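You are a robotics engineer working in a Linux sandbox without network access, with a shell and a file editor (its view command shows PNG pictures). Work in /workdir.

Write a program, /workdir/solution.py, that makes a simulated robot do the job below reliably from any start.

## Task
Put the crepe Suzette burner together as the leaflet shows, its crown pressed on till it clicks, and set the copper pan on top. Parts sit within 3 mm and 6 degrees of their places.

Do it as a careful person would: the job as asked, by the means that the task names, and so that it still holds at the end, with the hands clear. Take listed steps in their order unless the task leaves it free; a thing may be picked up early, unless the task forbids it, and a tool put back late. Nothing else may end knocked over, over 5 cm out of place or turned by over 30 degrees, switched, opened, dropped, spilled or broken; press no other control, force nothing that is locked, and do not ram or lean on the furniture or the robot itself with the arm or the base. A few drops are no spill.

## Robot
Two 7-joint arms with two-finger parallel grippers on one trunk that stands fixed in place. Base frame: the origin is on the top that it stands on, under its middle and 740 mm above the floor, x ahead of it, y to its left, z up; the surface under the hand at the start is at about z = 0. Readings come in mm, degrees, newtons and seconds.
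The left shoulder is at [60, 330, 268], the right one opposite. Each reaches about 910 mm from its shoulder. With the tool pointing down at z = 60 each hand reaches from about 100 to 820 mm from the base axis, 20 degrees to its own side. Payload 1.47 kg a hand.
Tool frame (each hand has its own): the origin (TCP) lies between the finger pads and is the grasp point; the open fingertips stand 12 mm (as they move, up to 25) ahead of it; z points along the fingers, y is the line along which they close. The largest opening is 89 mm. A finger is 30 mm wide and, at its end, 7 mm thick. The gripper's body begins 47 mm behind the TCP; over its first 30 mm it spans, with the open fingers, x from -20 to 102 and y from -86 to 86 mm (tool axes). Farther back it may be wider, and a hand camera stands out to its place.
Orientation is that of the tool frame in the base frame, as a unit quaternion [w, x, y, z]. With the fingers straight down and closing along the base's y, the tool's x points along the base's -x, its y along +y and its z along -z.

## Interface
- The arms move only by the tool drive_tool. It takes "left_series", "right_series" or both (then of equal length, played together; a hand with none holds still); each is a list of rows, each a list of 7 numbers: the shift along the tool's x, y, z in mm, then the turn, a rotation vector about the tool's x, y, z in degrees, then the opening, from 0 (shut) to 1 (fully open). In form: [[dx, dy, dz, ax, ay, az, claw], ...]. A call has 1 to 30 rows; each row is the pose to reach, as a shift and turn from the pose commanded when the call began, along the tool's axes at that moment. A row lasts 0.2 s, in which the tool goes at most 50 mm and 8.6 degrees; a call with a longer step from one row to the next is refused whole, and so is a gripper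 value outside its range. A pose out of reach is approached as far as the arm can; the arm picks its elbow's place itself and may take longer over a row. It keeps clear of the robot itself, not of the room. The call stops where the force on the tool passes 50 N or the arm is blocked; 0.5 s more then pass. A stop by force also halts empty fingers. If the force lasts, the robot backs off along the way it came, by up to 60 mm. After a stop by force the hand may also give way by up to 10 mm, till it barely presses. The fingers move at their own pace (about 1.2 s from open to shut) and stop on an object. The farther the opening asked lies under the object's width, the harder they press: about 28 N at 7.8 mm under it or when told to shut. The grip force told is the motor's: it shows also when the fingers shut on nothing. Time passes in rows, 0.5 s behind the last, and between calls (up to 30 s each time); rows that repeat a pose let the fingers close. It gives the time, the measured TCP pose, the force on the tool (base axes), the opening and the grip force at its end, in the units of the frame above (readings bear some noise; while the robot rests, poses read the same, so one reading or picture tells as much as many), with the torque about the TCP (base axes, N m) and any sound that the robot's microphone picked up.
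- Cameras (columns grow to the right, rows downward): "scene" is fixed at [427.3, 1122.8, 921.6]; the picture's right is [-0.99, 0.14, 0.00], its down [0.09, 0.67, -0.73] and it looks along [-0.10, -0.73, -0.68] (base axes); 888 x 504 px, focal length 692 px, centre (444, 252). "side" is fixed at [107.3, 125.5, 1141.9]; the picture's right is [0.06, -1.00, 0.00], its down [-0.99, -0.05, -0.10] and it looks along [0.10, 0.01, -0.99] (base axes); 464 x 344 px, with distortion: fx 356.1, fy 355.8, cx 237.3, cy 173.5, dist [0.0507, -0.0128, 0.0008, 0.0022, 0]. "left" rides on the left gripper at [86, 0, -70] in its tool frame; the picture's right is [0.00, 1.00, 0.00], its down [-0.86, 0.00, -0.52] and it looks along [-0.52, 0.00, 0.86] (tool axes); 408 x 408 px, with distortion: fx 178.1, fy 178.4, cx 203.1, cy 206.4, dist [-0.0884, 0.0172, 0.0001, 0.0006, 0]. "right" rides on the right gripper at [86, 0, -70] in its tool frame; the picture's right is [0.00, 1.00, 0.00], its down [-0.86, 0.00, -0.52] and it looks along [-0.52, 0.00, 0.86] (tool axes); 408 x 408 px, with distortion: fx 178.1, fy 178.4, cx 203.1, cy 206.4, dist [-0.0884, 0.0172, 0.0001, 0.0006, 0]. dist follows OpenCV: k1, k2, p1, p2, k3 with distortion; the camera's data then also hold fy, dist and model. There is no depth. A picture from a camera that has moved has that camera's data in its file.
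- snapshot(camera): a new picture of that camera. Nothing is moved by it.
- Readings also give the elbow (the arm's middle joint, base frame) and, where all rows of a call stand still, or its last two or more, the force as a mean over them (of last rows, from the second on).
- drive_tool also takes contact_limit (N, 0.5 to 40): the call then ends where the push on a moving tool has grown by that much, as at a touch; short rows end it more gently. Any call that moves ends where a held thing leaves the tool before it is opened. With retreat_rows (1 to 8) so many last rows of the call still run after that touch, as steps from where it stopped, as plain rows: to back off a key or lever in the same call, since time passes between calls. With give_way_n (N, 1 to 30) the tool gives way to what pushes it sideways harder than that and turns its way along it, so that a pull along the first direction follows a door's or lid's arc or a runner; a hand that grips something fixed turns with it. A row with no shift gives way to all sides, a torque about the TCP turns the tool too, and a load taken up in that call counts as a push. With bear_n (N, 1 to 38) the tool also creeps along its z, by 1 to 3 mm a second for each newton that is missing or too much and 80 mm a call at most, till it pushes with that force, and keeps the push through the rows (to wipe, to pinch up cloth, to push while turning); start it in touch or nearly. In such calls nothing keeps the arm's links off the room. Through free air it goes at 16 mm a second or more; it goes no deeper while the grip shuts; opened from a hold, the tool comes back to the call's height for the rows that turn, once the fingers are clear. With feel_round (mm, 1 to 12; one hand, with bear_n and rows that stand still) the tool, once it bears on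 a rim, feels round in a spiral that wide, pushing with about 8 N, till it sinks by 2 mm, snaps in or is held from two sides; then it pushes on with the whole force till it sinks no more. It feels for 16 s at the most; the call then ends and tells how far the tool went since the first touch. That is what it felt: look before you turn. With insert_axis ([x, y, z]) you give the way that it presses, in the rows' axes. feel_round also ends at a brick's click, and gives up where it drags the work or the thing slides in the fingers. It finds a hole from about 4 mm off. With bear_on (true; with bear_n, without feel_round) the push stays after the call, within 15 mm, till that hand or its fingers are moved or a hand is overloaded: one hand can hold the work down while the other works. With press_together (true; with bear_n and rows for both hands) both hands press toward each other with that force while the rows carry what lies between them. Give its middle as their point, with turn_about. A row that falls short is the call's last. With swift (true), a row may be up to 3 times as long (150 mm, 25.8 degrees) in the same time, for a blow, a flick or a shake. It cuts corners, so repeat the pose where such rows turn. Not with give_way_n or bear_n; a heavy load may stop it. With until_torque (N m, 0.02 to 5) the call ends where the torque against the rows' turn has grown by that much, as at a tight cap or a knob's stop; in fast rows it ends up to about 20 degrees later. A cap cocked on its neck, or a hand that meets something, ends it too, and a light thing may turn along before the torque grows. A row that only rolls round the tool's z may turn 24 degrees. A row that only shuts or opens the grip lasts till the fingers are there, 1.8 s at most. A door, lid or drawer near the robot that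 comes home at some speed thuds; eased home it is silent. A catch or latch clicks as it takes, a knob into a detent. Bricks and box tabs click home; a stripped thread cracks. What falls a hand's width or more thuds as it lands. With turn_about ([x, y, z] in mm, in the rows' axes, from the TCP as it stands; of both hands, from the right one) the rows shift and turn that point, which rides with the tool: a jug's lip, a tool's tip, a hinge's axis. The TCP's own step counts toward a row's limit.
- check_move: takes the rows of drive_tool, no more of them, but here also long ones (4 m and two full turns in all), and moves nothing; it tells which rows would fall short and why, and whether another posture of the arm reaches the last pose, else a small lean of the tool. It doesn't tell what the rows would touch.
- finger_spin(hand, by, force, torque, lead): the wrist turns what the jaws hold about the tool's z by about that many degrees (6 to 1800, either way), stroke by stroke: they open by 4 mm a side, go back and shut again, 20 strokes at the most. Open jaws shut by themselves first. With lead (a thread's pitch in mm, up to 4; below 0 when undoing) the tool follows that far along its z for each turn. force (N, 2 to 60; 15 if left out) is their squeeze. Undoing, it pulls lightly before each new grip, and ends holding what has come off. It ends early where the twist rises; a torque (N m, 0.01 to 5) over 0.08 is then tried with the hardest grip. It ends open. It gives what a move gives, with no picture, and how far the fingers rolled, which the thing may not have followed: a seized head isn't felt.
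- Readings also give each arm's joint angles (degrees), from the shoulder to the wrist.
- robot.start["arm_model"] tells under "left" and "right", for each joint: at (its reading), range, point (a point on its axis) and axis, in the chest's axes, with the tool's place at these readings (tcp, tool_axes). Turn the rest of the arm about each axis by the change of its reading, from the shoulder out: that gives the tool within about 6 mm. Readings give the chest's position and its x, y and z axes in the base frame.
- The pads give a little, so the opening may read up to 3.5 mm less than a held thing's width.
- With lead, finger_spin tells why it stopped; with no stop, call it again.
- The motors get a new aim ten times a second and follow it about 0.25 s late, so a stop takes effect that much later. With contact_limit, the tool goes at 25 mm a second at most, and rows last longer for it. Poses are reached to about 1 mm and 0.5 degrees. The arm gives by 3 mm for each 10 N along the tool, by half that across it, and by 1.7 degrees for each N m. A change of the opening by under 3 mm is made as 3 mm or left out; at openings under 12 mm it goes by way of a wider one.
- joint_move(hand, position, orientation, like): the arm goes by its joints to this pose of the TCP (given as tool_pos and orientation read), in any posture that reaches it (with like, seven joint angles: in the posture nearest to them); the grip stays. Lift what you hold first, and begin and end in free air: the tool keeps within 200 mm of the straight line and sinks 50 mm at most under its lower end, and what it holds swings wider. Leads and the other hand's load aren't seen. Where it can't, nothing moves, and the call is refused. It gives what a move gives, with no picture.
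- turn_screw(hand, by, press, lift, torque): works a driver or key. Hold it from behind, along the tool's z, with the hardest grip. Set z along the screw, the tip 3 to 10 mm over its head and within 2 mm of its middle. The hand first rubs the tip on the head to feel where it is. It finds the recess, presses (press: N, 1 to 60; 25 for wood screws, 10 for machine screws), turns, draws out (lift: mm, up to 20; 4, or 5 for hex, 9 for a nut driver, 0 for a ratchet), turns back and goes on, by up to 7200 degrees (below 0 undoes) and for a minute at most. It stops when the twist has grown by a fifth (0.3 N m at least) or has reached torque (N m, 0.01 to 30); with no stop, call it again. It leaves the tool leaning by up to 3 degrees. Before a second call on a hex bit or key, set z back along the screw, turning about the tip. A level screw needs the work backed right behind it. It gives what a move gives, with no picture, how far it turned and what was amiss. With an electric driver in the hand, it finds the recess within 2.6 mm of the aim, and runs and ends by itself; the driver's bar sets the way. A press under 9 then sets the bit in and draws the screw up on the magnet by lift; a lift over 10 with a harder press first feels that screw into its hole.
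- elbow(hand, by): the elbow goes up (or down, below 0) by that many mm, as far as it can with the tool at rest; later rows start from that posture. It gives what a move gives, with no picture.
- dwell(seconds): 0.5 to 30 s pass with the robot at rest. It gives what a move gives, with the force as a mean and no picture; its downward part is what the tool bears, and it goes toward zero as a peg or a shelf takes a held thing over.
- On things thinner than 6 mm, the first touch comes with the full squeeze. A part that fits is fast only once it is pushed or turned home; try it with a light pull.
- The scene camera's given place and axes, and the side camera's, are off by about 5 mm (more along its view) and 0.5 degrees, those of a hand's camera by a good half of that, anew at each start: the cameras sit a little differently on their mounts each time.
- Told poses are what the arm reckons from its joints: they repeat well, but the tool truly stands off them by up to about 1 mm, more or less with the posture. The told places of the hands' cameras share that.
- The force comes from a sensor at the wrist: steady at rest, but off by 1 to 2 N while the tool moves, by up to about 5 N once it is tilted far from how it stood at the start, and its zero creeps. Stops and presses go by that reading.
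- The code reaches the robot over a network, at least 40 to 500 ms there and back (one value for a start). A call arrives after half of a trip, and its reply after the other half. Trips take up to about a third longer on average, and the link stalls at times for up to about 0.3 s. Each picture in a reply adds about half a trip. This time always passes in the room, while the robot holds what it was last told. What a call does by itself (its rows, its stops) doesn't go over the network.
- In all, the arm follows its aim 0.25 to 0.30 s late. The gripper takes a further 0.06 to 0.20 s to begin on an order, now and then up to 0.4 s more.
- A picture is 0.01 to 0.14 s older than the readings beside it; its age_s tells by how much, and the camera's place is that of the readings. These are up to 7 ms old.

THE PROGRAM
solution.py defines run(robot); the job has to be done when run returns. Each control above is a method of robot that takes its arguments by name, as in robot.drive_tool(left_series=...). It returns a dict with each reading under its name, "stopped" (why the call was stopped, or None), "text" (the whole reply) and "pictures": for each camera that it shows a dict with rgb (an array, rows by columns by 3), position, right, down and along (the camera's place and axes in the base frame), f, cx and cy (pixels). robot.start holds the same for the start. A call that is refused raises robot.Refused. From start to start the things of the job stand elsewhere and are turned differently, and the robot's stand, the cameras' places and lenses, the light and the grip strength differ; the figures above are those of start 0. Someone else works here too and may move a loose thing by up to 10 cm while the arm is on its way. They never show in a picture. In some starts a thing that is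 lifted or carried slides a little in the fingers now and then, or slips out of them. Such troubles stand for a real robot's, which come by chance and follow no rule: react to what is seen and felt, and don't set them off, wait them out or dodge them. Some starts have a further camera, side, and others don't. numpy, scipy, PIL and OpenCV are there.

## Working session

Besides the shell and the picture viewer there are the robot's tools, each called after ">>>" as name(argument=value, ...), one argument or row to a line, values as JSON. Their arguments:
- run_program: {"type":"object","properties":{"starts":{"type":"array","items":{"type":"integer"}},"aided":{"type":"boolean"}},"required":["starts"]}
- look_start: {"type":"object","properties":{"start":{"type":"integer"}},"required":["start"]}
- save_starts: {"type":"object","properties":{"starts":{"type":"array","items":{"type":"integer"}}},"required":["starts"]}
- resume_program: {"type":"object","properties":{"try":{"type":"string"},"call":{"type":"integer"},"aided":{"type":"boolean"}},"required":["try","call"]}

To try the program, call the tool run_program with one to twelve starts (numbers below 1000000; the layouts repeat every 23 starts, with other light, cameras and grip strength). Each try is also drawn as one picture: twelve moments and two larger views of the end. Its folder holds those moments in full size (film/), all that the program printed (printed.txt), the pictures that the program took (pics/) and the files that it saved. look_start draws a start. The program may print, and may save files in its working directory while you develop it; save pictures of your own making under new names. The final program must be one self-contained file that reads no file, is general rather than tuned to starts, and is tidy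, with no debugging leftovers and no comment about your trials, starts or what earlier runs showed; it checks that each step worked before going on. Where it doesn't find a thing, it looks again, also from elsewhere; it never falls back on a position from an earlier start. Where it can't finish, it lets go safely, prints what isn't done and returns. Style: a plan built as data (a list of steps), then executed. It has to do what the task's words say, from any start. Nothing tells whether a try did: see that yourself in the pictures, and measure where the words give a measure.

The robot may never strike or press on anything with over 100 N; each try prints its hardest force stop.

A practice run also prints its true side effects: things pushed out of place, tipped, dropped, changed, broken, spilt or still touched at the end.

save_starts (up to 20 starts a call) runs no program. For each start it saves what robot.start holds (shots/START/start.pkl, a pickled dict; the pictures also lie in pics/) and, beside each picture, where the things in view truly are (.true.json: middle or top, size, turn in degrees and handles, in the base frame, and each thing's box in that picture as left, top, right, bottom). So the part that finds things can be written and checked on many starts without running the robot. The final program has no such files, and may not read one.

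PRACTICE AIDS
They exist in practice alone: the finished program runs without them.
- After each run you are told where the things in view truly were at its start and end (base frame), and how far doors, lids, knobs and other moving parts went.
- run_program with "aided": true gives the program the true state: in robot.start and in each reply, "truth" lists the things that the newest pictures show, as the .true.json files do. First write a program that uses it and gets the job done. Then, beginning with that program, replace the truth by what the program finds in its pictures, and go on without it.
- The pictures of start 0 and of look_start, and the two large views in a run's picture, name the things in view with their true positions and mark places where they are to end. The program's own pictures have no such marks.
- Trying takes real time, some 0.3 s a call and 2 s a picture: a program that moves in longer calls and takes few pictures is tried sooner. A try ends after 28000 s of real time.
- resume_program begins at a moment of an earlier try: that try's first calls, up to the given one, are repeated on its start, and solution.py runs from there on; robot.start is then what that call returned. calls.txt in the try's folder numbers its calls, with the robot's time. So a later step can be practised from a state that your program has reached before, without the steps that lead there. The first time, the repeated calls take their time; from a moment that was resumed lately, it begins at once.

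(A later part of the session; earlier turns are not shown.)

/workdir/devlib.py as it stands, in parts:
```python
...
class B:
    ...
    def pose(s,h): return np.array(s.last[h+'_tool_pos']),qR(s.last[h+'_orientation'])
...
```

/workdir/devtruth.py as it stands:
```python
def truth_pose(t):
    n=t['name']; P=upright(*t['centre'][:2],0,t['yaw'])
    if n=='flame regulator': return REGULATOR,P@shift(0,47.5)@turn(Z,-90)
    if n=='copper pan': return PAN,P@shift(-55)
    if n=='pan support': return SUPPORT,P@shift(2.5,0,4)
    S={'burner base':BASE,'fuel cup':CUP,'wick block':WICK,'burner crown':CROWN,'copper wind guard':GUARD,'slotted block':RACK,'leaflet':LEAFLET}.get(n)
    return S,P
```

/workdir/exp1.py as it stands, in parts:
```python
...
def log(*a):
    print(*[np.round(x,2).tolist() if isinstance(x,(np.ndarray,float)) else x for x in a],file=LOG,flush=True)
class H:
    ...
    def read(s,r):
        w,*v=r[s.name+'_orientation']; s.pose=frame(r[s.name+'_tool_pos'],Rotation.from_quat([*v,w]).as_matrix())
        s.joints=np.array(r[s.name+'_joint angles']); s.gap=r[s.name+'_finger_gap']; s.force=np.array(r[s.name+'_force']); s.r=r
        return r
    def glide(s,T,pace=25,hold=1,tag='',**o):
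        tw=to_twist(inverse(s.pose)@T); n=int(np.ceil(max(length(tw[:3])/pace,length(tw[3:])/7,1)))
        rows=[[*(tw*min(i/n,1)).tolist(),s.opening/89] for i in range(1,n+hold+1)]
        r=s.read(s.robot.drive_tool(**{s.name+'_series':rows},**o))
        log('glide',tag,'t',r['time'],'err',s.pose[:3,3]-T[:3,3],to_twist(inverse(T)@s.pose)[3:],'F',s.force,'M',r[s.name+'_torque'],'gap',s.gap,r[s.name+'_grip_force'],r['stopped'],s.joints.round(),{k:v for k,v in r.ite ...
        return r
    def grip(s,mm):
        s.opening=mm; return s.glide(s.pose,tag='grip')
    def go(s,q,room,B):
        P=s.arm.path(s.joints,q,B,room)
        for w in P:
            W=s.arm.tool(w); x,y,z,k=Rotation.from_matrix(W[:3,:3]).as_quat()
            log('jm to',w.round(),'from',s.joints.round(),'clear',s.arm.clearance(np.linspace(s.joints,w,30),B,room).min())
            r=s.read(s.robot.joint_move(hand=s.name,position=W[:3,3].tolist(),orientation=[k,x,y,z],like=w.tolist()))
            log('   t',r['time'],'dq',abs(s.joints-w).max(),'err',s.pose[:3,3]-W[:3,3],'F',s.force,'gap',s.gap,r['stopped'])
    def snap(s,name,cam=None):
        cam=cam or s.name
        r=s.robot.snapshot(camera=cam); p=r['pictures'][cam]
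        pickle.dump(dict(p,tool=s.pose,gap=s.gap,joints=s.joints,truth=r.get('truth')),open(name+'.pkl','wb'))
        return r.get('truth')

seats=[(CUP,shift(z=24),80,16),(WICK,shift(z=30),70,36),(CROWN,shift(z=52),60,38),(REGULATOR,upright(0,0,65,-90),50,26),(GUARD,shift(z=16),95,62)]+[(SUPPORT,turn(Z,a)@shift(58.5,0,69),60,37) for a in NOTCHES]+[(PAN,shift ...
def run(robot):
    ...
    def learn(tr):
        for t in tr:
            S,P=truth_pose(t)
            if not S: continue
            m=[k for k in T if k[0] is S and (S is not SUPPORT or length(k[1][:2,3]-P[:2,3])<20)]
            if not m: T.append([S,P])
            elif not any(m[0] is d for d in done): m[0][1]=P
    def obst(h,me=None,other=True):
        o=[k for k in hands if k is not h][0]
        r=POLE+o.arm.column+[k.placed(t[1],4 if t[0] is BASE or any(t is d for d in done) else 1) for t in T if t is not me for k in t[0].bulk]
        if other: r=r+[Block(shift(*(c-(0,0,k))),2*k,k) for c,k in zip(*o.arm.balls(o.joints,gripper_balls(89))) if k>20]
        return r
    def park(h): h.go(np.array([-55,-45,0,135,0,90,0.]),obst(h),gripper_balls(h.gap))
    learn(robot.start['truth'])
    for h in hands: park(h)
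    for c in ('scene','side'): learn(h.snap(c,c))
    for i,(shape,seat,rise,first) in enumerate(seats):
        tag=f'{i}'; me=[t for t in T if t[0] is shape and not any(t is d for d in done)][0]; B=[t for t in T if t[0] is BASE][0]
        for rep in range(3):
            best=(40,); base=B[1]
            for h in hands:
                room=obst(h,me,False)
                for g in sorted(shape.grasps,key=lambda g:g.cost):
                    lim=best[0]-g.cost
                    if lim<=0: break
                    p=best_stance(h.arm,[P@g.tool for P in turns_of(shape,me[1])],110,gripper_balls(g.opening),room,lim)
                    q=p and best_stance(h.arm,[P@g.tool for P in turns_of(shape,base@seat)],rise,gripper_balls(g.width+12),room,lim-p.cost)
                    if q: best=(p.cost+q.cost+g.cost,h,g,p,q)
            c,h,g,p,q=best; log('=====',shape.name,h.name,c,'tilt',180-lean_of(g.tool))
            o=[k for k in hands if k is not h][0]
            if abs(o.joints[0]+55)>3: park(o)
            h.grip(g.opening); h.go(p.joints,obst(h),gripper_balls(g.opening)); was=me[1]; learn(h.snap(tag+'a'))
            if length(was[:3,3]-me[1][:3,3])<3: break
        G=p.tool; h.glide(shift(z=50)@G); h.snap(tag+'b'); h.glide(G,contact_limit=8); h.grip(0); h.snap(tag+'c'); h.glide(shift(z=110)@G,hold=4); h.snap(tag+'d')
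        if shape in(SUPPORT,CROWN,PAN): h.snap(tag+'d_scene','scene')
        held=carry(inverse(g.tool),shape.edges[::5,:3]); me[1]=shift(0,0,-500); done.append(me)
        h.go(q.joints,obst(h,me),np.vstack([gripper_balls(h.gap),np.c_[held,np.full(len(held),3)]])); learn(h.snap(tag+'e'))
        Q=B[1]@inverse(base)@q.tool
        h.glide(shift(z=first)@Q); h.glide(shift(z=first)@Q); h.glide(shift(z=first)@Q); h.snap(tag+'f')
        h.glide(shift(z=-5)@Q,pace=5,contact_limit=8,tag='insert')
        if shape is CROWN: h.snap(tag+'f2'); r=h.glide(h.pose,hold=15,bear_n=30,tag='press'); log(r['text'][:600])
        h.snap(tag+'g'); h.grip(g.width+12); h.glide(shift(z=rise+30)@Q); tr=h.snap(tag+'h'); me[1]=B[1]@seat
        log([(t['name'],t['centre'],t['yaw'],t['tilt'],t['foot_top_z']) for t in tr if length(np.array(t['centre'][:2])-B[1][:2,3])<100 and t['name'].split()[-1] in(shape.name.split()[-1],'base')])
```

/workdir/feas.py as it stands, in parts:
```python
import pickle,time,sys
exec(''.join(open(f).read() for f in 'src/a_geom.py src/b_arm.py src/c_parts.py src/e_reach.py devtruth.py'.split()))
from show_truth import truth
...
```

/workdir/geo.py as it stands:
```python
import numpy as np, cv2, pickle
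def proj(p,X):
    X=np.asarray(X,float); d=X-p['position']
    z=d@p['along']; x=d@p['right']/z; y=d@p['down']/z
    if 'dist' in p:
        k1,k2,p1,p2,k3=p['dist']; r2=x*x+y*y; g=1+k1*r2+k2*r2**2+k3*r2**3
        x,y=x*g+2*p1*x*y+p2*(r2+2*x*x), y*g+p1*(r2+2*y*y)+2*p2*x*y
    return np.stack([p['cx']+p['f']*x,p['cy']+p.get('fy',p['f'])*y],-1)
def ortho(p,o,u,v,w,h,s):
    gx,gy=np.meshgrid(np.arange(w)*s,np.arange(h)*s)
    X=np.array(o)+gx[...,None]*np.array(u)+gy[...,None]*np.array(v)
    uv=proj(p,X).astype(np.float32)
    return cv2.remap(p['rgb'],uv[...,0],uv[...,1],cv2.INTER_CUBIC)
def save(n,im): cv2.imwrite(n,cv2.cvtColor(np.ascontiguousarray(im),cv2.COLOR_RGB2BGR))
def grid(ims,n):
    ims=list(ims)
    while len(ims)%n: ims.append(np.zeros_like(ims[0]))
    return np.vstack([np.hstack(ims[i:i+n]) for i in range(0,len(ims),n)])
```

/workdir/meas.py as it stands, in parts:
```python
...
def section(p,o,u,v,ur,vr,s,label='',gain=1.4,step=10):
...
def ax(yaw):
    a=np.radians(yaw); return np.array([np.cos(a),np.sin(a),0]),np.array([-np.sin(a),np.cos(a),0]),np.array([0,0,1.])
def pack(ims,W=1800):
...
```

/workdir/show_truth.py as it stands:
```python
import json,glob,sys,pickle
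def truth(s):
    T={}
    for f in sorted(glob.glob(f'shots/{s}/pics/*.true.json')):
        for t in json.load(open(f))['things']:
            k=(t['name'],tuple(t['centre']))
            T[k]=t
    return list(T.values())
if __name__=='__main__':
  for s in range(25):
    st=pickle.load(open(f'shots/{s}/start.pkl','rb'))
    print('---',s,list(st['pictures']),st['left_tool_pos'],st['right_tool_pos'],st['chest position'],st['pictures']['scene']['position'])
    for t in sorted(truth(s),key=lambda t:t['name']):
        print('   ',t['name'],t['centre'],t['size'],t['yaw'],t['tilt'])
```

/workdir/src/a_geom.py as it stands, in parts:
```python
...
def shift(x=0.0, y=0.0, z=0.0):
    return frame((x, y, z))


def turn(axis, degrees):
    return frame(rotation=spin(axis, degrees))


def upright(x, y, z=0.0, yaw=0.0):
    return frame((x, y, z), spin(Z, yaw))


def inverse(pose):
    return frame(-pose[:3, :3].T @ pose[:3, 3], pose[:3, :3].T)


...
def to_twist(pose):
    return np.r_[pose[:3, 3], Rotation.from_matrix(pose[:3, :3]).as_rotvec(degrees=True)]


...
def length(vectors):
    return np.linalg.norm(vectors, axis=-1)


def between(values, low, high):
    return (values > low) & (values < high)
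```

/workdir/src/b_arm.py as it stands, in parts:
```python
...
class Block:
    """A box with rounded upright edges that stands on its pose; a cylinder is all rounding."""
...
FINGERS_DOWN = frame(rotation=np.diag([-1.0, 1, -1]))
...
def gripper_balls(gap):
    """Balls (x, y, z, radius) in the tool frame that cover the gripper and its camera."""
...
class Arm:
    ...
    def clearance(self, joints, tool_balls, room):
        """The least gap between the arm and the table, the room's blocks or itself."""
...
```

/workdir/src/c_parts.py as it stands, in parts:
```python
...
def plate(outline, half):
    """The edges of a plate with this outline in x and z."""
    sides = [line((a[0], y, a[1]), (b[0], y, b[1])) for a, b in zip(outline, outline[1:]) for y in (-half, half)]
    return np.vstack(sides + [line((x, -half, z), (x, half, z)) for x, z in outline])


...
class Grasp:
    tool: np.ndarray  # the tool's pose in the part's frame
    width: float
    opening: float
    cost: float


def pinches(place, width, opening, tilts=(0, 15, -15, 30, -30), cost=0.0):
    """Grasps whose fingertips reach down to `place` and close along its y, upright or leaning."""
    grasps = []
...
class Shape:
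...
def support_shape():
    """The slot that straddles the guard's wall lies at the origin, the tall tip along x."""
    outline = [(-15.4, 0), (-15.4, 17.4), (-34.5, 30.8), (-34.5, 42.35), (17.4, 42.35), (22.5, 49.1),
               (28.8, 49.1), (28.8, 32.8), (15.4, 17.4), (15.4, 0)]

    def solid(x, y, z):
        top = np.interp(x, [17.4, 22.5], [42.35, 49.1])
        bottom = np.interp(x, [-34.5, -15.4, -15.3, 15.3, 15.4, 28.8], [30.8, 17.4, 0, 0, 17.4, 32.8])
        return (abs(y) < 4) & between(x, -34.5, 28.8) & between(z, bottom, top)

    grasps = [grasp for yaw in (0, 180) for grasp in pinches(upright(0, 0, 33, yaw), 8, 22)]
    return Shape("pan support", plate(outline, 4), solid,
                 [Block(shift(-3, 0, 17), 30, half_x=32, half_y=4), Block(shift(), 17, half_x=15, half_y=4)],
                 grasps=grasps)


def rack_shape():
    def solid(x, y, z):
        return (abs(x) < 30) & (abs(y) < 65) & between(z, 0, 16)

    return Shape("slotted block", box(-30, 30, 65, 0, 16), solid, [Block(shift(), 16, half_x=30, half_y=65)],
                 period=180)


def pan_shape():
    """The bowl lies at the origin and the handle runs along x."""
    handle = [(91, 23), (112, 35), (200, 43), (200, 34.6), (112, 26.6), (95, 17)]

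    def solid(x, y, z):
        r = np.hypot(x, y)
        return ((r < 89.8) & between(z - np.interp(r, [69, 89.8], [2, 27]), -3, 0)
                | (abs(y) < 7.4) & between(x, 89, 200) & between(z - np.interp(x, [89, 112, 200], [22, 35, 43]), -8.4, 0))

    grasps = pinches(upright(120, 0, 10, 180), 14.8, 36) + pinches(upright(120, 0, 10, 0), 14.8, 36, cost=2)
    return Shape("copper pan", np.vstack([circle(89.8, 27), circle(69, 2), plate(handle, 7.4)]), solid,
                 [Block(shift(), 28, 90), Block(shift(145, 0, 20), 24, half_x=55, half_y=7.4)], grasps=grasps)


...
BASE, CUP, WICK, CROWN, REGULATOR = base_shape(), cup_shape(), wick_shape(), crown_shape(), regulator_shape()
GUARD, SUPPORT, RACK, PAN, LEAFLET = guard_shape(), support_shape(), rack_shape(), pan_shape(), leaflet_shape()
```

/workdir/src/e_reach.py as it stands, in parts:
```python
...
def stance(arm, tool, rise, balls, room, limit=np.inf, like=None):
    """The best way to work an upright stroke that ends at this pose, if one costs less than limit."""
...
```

View /workdir/v/a.png

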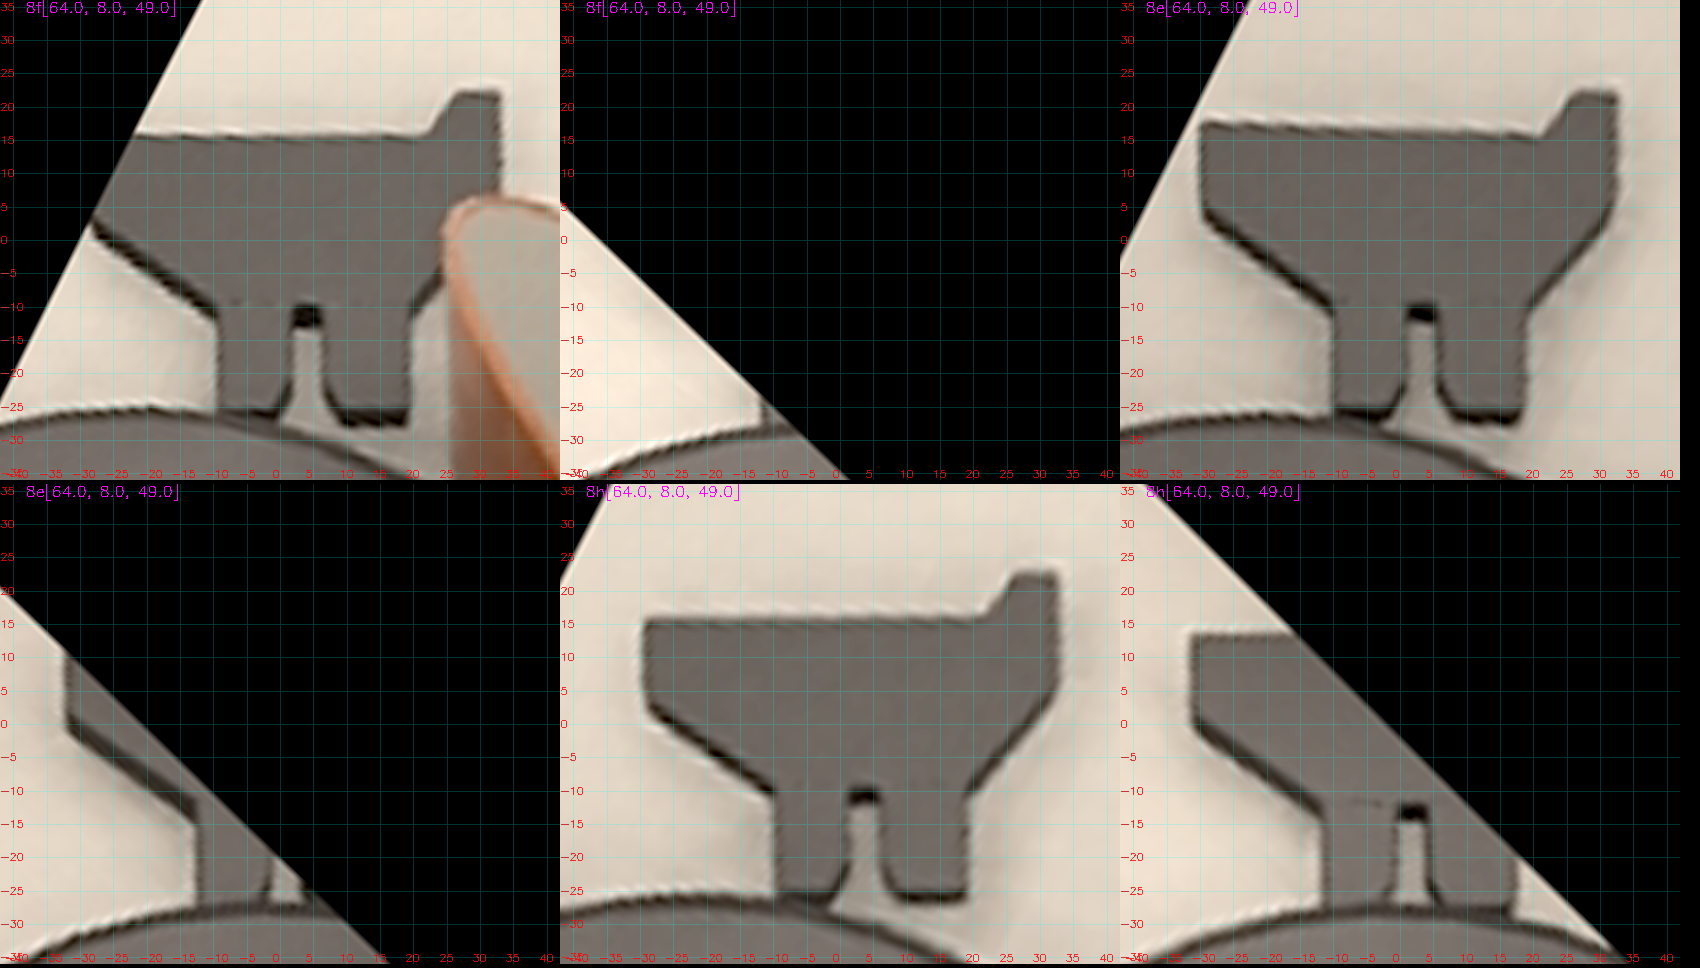

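```bash
cd /workdir && python - <<'E'
s=open('src/c_parts.py').read()
a=s.index('    outline = [(-15.4, 0)'); b=s.index('def rack_shape')
s=s[:a]+'''    outline = [(-14.6, 0), (-14.6, 16), (-34.6, 30.3), (-34.6, 42.2), (17.5, 42.2), (22.5, 49),
               (29, 49), (29, 32.3), (14.6, 16), (14.6, 0)]

    def solid(x, y, z):
        top = np.interp(x, [17.5, 22.5], [42.2, 49])
        bottom = np.interp(x, [-34.6, -14.6, -14.5, 14.5, 14.6, 29], [30.3, 16, 0, 0, 16, 32.3])
        return (abs(y) < 4) & between(x, -34.6, 29) & between(z, bottom, top)

    grasps = pinches(upright(21, 0, 24, 180), 8, 22) + pinches(upright(-22, 0, 25, 0), 8, 22, cost=0.5)
    grasps += [grasp for yaw in (0, 180) for grasp in pinches(upright(0, 0, 33, yaw), 8, 22, cost=3)]
    return Shape("pan support", plate(outline, 4), solid,
                 [Block(shift(-3, 0, 16), 30, half_x=32, half_y=4), Block(shift(), 16, half_x=15, half_y=4)],
                 grasps=grasps)


'''+s[b:]
s=s.replace("    grasps = pinches(upright(120, 0, 10, 180), 14.8, 36) + pinches(upright(120, 0, 10, 0), 14.8, 36, cost=2)\n","""    on_wall = shift(78.6, 0, 12.9) @ turn(Y, 39.8)
    grasps = [replace(grasp, inset=32) for angle in range(30, 331, 15) for way in (90, -90)
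              for grasp in pinches(turn(Z, angle) @ on_wall @ turn(Z, way), 3, 16, [0], abs(np.sin(np.radians(angle))))]
""")
s=s.replace("    cost: float\n\n\ndef pinches","    cost: float\n    inset: float = 0.0  # the last of the way goes along the fingers\n\n\ndef pinches")
open('src/c_parts.py','w').write(s)
s=open('exp1.py').read()
s=s.replace("shift(z=30),70,36","shift(z=28),70,38").replace("shift(z=52),60,38","shift(z=50),60,38").replace("shift(58.5,0,69)","shift(58.5,0,70)").replace("shift(z=111),50","shift(z=112),50")
s=s.replace("    for h in hands: park(h)\n","""    for h in hands:
        park(h)
    for h in hands:
        for k,az in enumerate((80,15,-50)):
            W=shift(*h.arm.shoulder[:2])@turn(Z,-az*h.arm.side)@shift(330,0,330)@turn(Y,-8)@turn(Z,180)@FINGERS_DOWN
            S=stance(h.arm,W,0,gripper_balls(89),obst(h))
            if S: h.go(S.joints,obst(h),gripper_balls(89)); learn(h.snap(f'sv_{h.name}{k}'))
            else: log('no view',az)
        park(h)
""")
s=s.replace("def park(h): h.go(np.array([-55,-45,0,135,0,90,0.]),obst(h),gripper_balls(h.gap))","""def park(h):
        Q=np.array([[a,b,0,c,0,180-b-c,0.] for a in(-55,-30,0,-80,20) for b,c in((-45,135),(-20,115))]); c=h.arm.clearance(Q,gripper_balls(h.gap),obst(h)); h.go(Q[np.minimum(c,30).argmax()],obst(h),gripper_balls(h.gap)); h.parked=True""")
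s=s.replace("if abs(o.joints[0]+55)>3: park(o)","h.parked=False\n            if not o.parked: park(o)")
s=s.replace("""            if length(was[:3,3]-me[1][:3,3])<3: break
        G=p.tool; h.glide(shift(z=50)@G); h.snap(tag+'b'); h.glide(G,contact_limit=8)""","""            if length(was[:3,3]-me[1][:3,3])>3: continue
            G=p.tool; h.glide(shift(z=0 if g.inset else 45)@G@shift(z=-g.inset),contact_limit=8); learn(h.snap(tag+'b'))
            if length(was[:3,3]-me[1][:3,3])<3: break
            log('MOVED'); h.glide(shift(z=110)@G)
        h.glide(G,contact_limit=8)""")
s=s.replace("h.snap(tag+'a'))","h.snap(tag+'a'))").replace("h.glide(shift(z=first)@Q); h.glide(shift(z=first)@Q); h.glide(shift(z=first)@Q);","h.glide(shift(z=first)@Q);")
s=s.replace("""        if shape is CROWN: h.snap(tag+'f2'); r=h.glide(h.pose,hold=15,bear_n=30,tag='press'); log(r['text'][:600])
""","""        if shape is CROWN: h.snap(tag+'f2'); h.glide(shift(z=-8)@Q,pace=2,contact_limit=30,tag='press')
        if shape is SUPPORT:
            for dy in (.8,-.8,1.6,-1.6):
                if h.pose[2,3]<Q[2,3]+3: break
                h.glide(shift(z=16)@Q@shift(0,dy)); h.glide(shift(z=-5)@Q@shift(0,dy),pace=5,contact_limit=5,tag='again')
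""")
s=s.replace("h.grip(g.width+12); h.glide(shift(z=rise+30)@Q);","h.grip(g.width+12); Q=Q@shift(z=-g.inset); g.inset and h.glide(Q); h.glide(shift(z=rise+30)@Q);")
s=s.replace("log('glide',tag,'t',r['time'],'err',s.pose[:3,3]-T[:3,3],to_twist(inverse(T)@s.pose)[3:],'F',s.force,'M',r[s.name+'_torque'],'gap',s.gap,r[s.name+'_grip_force'],r['stopped'],s.joints.round(),{k:v for k,v in r.items() if not k.startswith(('left','right','chest')) and k not in('time','text','stopped','truth','pictures')})","log('glide',tag,'err',(s.pose[:3,3]-T[:3,3]).round(1),'F',s.force,'gap',s.gap,(r['stopped'] or '').split(': ')[-1][:40],{k:v for k,v in r.items() if not k.startswith(('left','right','chest','stopped')) and k not in('time','text','truth','pictures')} or '')")
s=s.replace("if shape in(SUPPORT,CROWN,PAN): h.snap(tag+'d_scene','scene')","log('held',h.r[h.name+'_torque'],[(t['centre'],t['tilt']) for t in h.snap(tag+'d') if truth_pose(t)[0] is shape and t['foot_top_z'][0]>30])").replace("hold=4); h.snap(tag+'d')","hold=4)")
open('exp1.py','w').write(s)
E
cat src/a_geom.py src/b_arm.py src/c_parts.py src/e_reach.py devtruth.py exp1.py > solution.py
```

```text
(no output)
```

>>> run_program(
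  starts=[2,6,14,18],
  aided=true,
)

```text
start 2: the program crashed; ended at 44 s after 29 calls; force stops 0; side effects: suzette cup is still touched; picture: runs/010_start2/film.png
truly, at the start (base frame, mm): burner base middle [425.0, 213.0, 36.0], turned -13.0 degrees; fuel cup middle [40.0, 453.0, 18.0], turned 40.0 degrees; wick block middle [261.0, 478.0, 27.0], turned -125.0 degrees; flame regulator middle [193.0, 348.0, 8.0], turned 19.0 degrees; copper wind guard middle [178.0, -4.0, 42.0], turned -109.0 degrees; pan support middle [380.0, 414.0, 29.0], turned -63.0 degrees; pan support middle [420.0, 434.0, 29.0], turned -63.0 degrees; pan support middle [460.0, 455.0, 29.0], turned -63.0 degrees; copper pan middle [494.0, -253.0, 22.0], turned -68.0 degrees; burner crown middle [429.0, 557.0, 7.0], turned -174.0 degrees; leaflet middle [643.0, 171.0, 133.0], turned -91.0 degrees
truly, at the end (base frame, mm): burner base middle [425.0, 213.0, 36.0], turned -13.0 degrees; fuel cup middle [40.0, 454.0, 128.0], turned 40.0 degrees; wick block middle [261.0, 478.0, 27.0], turned -125.0 degrees; flame regulator middle [193.0, 348.0, 8.0], turned 19.0 degrees; copper wind guard middle [178.0, -4.0, 42.0], turned -109.0 degrees; pan support middle [380.0, 414.0, 29.0], turned -63.0 degrees; pan support middle [420.0, 434.0, 29.0], turned -63.0 degrees; pan support middle [460.0, 455.0, 29.0], turned -63.0 degrees; copper pan middle [494.0, -253.0, 22.0], turned -68.0 degrees; burner crown middle [429.0, 557.0, 7.0], turned -174.0 degrees; slotted block middle [421.0, 432.0, 8.0], turned -63.0 degrees
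Traceback (most recent call last):
  File "solution.py", line 644, in run
    h.go(q.joints,obst(h,me),np.vstack([gripper_balls(h.gap),np.c_[held,np.full(len(held),3)]])); learn(h.snap(tag+'e'))
    ~~~~^^^^^^^^^^^^^^^^^^^^^^^^^^^^^^^^^^^^^^^^^^^^^^^^^^^^^^^^^^^^^^^^^^^^^^^^^^^^^^^^^^^^^^^^
  File "solution.py", line 584, in go
    r=s.read(s.robot.joint_move(hand=s.name,position=W[:3,3].tolist(),orientation=[k,x,y,z],like=w.tolist()))
             ~~~~~~~~~~~~~~~~~~^^^^^^^^^^^^^^^^^^^^^^^^^^^^^^^^^^^^^^^^^^^^^^^^^^^^^^^^^^^^^^^^^^^^^^^^^^^^^
Refused: it found no way there; nothing moved

start 6: the program crashed; ended at 105 s after 68 calls; force stops 0; side effects: none; picture: runs/010_start6/film.png
truly, at the start (base frame, mm): burner base middle [401.0, -54.0, 36.0], turned 85.0 degrees; fuel cup middle [110.0, 71.0, 18.0], turned -102.0 degrees; wick block middle [229.0, 90.0, 27.0], turned 136.0 degrees; flame regulator middle [356.0, 148.0, 8.0], turned 102.0 degrees; copper wind guard middle [510.0, 167.0, 42.0], turned 88.0 degrees; pan support middle [28.0, 155.0, 29.0], turned -35.0 degrees; pan support middle [54.0, 192.0, 29.0], turned -35.0 degrees; pan support middle [80.0, 229.0, 29.0], turned -35.0 degrees; copper pan middle [714.0, 11.0, 22.0], turned -101.0 degrees; burner crown middle [36.0, -209.0, 7.0], turned -106.0 degrees; leaflet middle [394.0, 359.0, 133.0], turned 4.0 degrees; slotted block middle [55.0, 191.0, 8.0], turned -35.0 degrees
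truly, at the end (base frame, mm): burner base middle [401.0, -54.0, 36.0], turned 85.0 degrees; fuel cup middle [401.0, -54.0, 42.0], turned -155.0 degrees; wick block middle [401.0, -54.0, 55.0], turned 114.0 degrees; flame regulator middle [356.0, 148.0, 8.0], turned 102.0 degrees; copper wind guard middle [510.0, 167.0, 42.0], turned 88.0 degrees; pan support middle [28.0, 155.0, 29.0], turned -35.0 degrees; pan support middle [54.0, 192.0, 29.0], turned -35.0 degrees; pan support middle [80.0, 229.0, 29.0], turned -35.0 degrees; copper pan middle [714.0, 11.0, 22.0], turned -101.0 degrees; burner crown middle [36.0, -209.0, 7.0], turned -106.0 degrees; leaflet middle [394.0, 359.0, 133.0], turned 4.0 degrees
Traceback (most recent call last):
  File "solution.py", line 636, in run
    h.grip(g.opening); h.go(p.joints,obst(h),gripper_balls(g.opening)); was=me[1]; learn(h.snap(tag+'a'))
                       ~~~~^^^^^^^^^^^^^^^^^^^^^^^^^^^^^^^^^^^^^^^^^^^
  File "solution.py", line 584, in go
    r=s.read(s.robot.joint_move(hand=s.name,position=W[:3,3].tolist(),orientation=[k,x,y,z],like=w.tolist()))
             ~~~~~~~~~~~~~~~~~~^^^^^^^^^^^^^^^^^^^^^^^^^^^^^^^^^^^^^^^^^^^^^^^^^^^^^^^^^^^^^^^^^^^^^^^^^^^^^
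Refused: it found no way there; nothing moved

start 14: the program ran to its end; ended at 285 s after 205 calls; force stops 0; side effects: none; picture: runs/010_start14/film.png
truly, at the start (base frame, mm): burner base middle [166.0, 57.0, 36.0], turned 95.0 degrees; fuel cup middle [184.0, 534.0, 18.0], turned -131.0 degrees; wick block middle [441.0, 298.0, 27.0], turned 12.0 degrees; flame regulator middle [286.0, 284.0, 8.0], turned 113.0 degrees; copper wind guard middle [184.0, -175.0, 42.0], turned -146.0 degrees; pan support middle [238.0, 415.0, 29.0], turned -79.0 degrees; pan support middle [282.0, 423.0, 29.0], turned -79.0 degrees; pan support middle [326.0, 432.0, 29.0], turned -79.0 degrees; copper pan middle [415.0, -330.0, 22.0], turned -89.0 degrees; burner crown middle [411.0, 179.0, 7.0], turned 117.0 degrees; leaflet middle [621.0, 115.0, 133.0], turned -88.0 degrees; slotted block middle [282.0, 421.0, 8.0], turned -79.0 degrees; can of fruit middle [657.0, -420.0, 58.0], turned -96.0 degrees
truly, at the end (base frame, mm): burner base middle [166.0, 57.0, 36.0], turned 95.0 degrees; fuel cup middle [166.0, 57.0, 42.0], turned 139.0 degrees; wick block middle [166.0, 58.0, 55.0], turned -27.0 degrees; flame regulator middle [213.0, 61.0, 72.0], turned 95.0 degrees; copper wind guard middle [166.0, 56.0, 58.0], turned 95.0 degrees; pan support middle [109.0, 51.0, 95.0], turned -176.0 degrees; pan support middle [190.0, 108.0, 95.0], turned 64.0 degrees; pan support middle [198.0, 10.0, 95.0], turned -55.0 degrees; copper pan middle [156.0, 111.0, 134.0], turned 98.0 degrees; burner crown middle [166.0, 57.0, 57.0], turned 139.0 degrees

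start 18: the program crashed; ended at 26 s after 17 calls; force stops 0; side effects: none; picture: runs/010_start18/film.png
truly, at the start (base frame, mm): burner base middle [284.0, -241.0, 36.0], turned -49.0 degrees; fuel cup middle [151.0, -155.0, 18.0], turned 145.0 degrees; wick block middle [208.0, -80.0, 27.0], turned -100.0 degrees; flame regulator middle [332.0, -27.0, 8.0], turned 73.0 degrees; copper wind guard middle [429.0, -397.0, 42.0], turned -135.0 degrees; pan support middle [128.0, -23.0, 29.0], turned -40.0 degrees; pan support middle [156.0, 12.0, 29.0], turned -40.0 degrees; pan support middle [185.0, 46.0, 29.0], turned -40.0 degrees; copper pan middle [570.0, -602.0, 22.0], turned -106.0 degrees; burner crown middle [69.0, -103.0, 7.0], turned -157.0 degrees; leaflet middle [622.0, -34.0, 133.0], turned -43.0 degrees; slotted block middle [158.0, 10.0, 8.0], turned -40.0 degrees
truly, at the end (base frame, mm): burner base middle [284.0, -241.0, 36.0], turned -49.0 degrees; fuel cup middle [151.0, -155.0, 18.0], turned 145.0 degrees; wick block middle [208.0, -80.0, 27.0], turned -100.0 degrees; flame regulator middle [332.0, -27.0, 8.0], turned 73.0 degrees; copper wind guard middle [429.0, -397.0, 42.0], turned -135.0 degrees; pan support middle [128.0, -23.0, 29.0], turned -40.0 degrees; pan support middle [156.0, 12.0, 29.0], turned -40.0 degrees; pan support middle [185.0, 46.0, 29.0], turned -40.0 degrees; copper pan middle [570.0, -602.0, 22.0], turned -106.0 degrees; burner crown middle [69.0, -103.0, 7.0], turned -157.0 degrees; bag of sugar middle [238.0, 408.0, 69.0], turned -55.0 degrees; slotted block middle [158.0, 10.0, 8.0], turned -40.0 degrees
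Traceback (most recent call last):
  File "solution.py", line 636, in run
    h.grip(g.opening); h.go(p.joints,obst(h),gripper_balls(g.opening)); was=me[1]; learn(h.snap(tag+'a'))
                       ~~~~^^^^^^^^^^^^^^^^^^^^^^^^^^^^^^^^^^^^^^^^^^^
  File "solution.py", line 584, in go
    r=s.read(s.robot.joint_move(hand=s.name,position=W[:3,3].tolist(),orientation=[k,x,y,z],like=w.tolist()))
             ~~~~~~~~~~~~~~~~~~^^^^^^^^^^^^^^^^^^^^^^^^^^^^^^^^^^^^^^^^^^^^^^^^^^^^^^^^^^^^^^^^^^^^^^^^^^^^^
Refused: it found no way there; nothing moved
```

```bash
cd /workdir; for s in 2 6 18; do echo "-- $s"; grep -E "=====|jm to" runs/010_start$s/log.txt | tail -3 | sed 's/\.0//g; s/, /,/g'; done; echo; grep -E "=====|insert|press|again|held|MOVED|^\[" runs/010_start14/log.txt | sed 's/\.0\b//g; s/, /,/g; s/the force on the tool changed by as much/touch/' | cut -c1-200
```

```text
-- 2
===== fuel cup left 3.95 tilt 30
jm to [-99,-39,-0,163,-0,86,1] from [-54,-45,-1,135,-1,90,1] clear 563
jm to [8,13,5,114,7,82,13] from [-96,-38,-4,163,-1,86,2] clear 39.95
-- 6
jm to [19,5,37,90,-8,65,-69] from [0,-20,0,115,0,85,0] clear -39.78
jm to [41,-0,5,100,-2,81,-65] from [24,4,32,90,-7,65,-70] clear 29.15
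jm to [83,19,11,109,-4,53,-130] from [20,-1,27,100,-2,80,-66] clear -67.68
-- 18
jm to [-55,-45,0,135,0,90,0] from [-49,-36,-1,134,-0,74,0] clear 121.34
===== fuel cup left 0 tilt 0
jm to [79,10,-0,119,0,51,-1] from [20,-45,0,135,0,90,-0] clear -8.49

===== fuel cup left 1.41 tilt 15
held [-0.01,-0.01,-0.01] [([183,534,129],0)]
glide insert err [0.2,-0.5,4] F [-0.3,0.5,1.4] gap 50 touch 
[('burner base',[166,57,36],95,0,[0,72]),('fuel cup',[166,57,42],140,0,[24,60])]
===== wick block left 2.59 tilt 15
held [0.01,0.02,-0.02] [([442,297,136],1)]
glide insert err [0.1,-0.2,5.6] F [-0.5,-0.2,0.8] gap 13.6 touch 
[('burner base',[166,57,36],95,0,[0,72]),('wick block',[167,56,55],-25,0,[28,82])]
===== burner crown right 0 tilt 0
held [-0.02,-0.02,0.01] [([411,179,117],0)]
glide insert err [0,0.9,5.5] F [-0.3,-0.6,0] gap 57.2 touch {'heard': 'snap'}
glide press err [0.5,1.6,6.4] F [-1.3,-4.7,11.7] gap 57.2  
[('burner base',[166,57,36],95,0,[0,72]),('burner crown',[166,57,57],139,0,[50,64])]
===== flame regulator right 0.85 tilt 0
held [0.03,0.04,0.01] [([286,284,119],1)]
glide insert err [0.1,0.6,3.9] F [-0.1,-0.6,0.9] gap 15.9 touch 
[('burner base',[166,57,36],95,0,[0,72]),('flame regulator',[213,61,72],95,0,[65,80])]
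===== wind guard left 0.23 tilt 0
MOVED
===== wind guard left 0.26 tilt 0
held [0.14,0,-0.02] [([114,-147,152],1)]
glide insert err [0.6,-0.5,5.4] F [-0.5,-0.5,-2.5] gap 4.8 touch 
[('burner base',[166,57,36],95,0,[0,72]),('copper wind guard',[166,57,58],96,0,[16,100])]
===== pan support left 6.77 tilt 30
held [-0.09,-0.04,0] [([238,415,137],0)]
glide insert err [0.2,-0.7,5.1] F [-0.7,0.6,0.8] gap 7.6 touch 
[('burner base',[166,57,36],95,0,[0,72]),('pan support',[110,51,95],-175,0,[70,119])]
===== pan support left 4.36 tilt 15
held [-0.02,-0.01,-0.01] [([110,51,95],0),([282,424,138],0)]
glide insert err [0.3,-0.4,5.2] F [-0.3,0,0.1] gap 7.6 touch 
[('burner base',[166,57,36],95,0,[0,72]),('pan support',[109,51,95],-176,0,[70,119]),('pan support',[190,106,95],65,0,[70,119])]
===== pan support left 3.53 tilt 15
held [0.06,-0.02,-0.03] [([109,51,95],0),([190,106,95],0),([326,433,138],0)]
glide insert err [-0,0.3,19.4] F [-0.3,0.3,0.9] gap 7.6 touch 
glide again err [-0.1,-0.5,5.6] F [-0.6,0.3,0.7] gap 7.6 touch 
[('burner base',[166,57,36],95,0,[0,72]),('pan support',[109,51,95],-176,0,[70,119]),('pan support',[190,107,95],65,0,[70,119]),('pan support',[198,10,95],-55,0,[70,119])]
===== copper pan left 1.56 tilt 39.8
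held [0.33,0.06,0.03] [([420,-322,94],14)]
glide insert err [0.3,-0.1,9.7] F [-0.3,-0.6,-1.2] gap 4.4 touch 
[('burner base',[166,57,36],95,0,[0,72]),('copper pan',[156,111,134],98,0,[112,155])]
```

View /workdir/runs/010_start14/film.png

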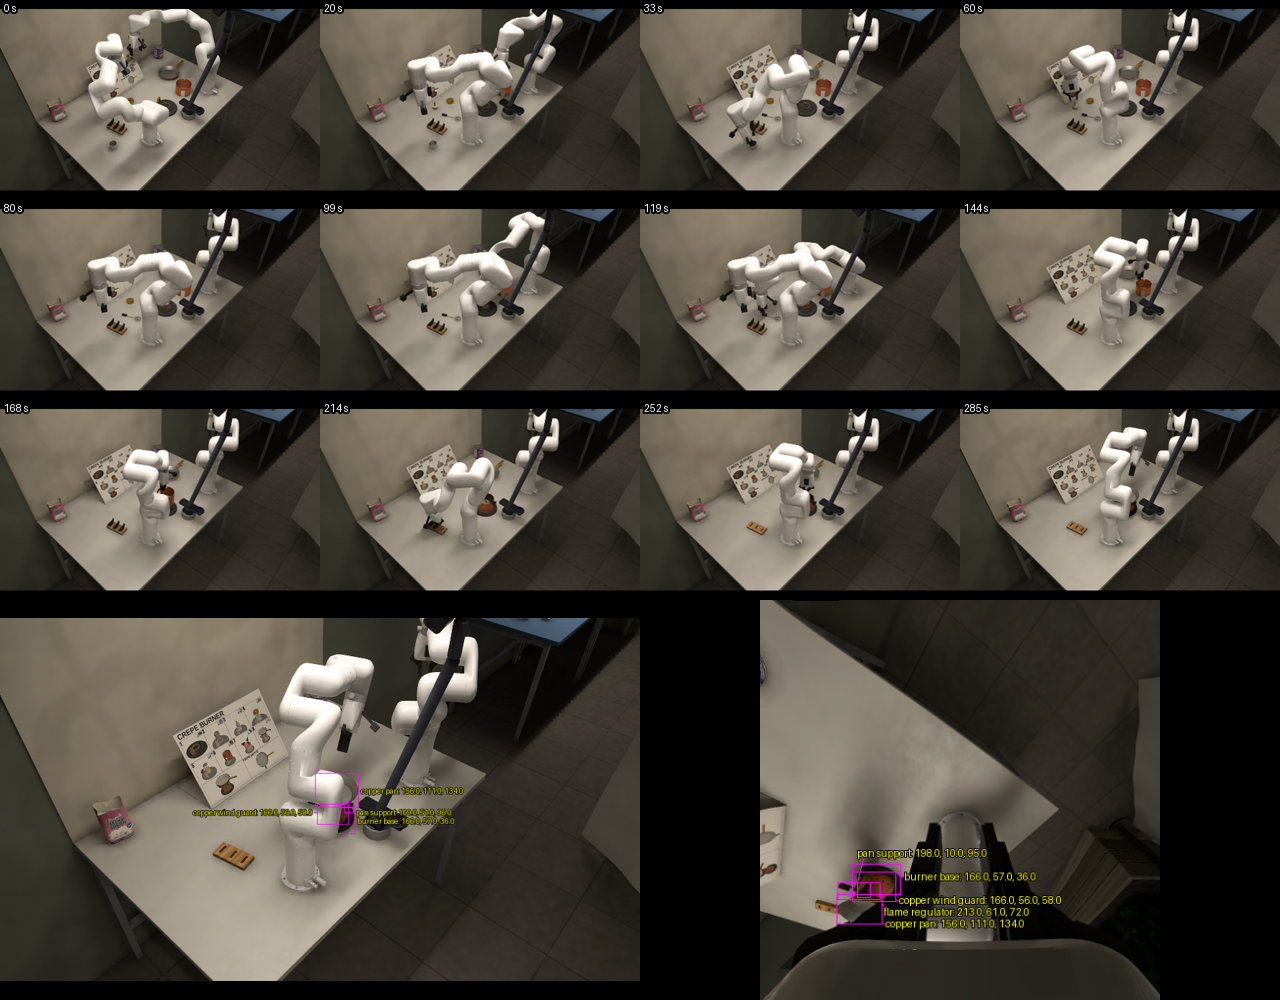

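```bash
cd /workdir
cat > m2.py <<'E'
from meas import *
from show_truth import truth
ims=[]
for s in (3,13):
    p=pickle.load(open(f'shots/{s}/start.pkl','rb'))['pictures']['scene']; t=[t for t in truth(s) if t['name']=='leaflet'][0]; u,v,w=ax(t['yaw']); a=np.radians(35)
    ims.append(section(p,np.array([*t['centre'][:2],0])-93*v,u,v*np.sin(a)+w*np.cos(a),(-240,240),(-20,350),.6,str(s),gain=1,step=20))
for s in (0,3,5,6,7,11,13,18):
    p=pickle.load(open(f'shots/{s}/start.pkl','rb'))['pictures']['scene']; t=[t for t in truth(s) if t['name']=='leaflet'][0]; u,v,w=ax(t['yaw'])
    ims.append(section(p,[*t['centre'][:2],0],u,v,(-800,800),(-200,350),2,str(s),gain=1,step=100))
save('v/a.png',pack(ims,1620))
E
python m2.py
```

```text
(no output)
```

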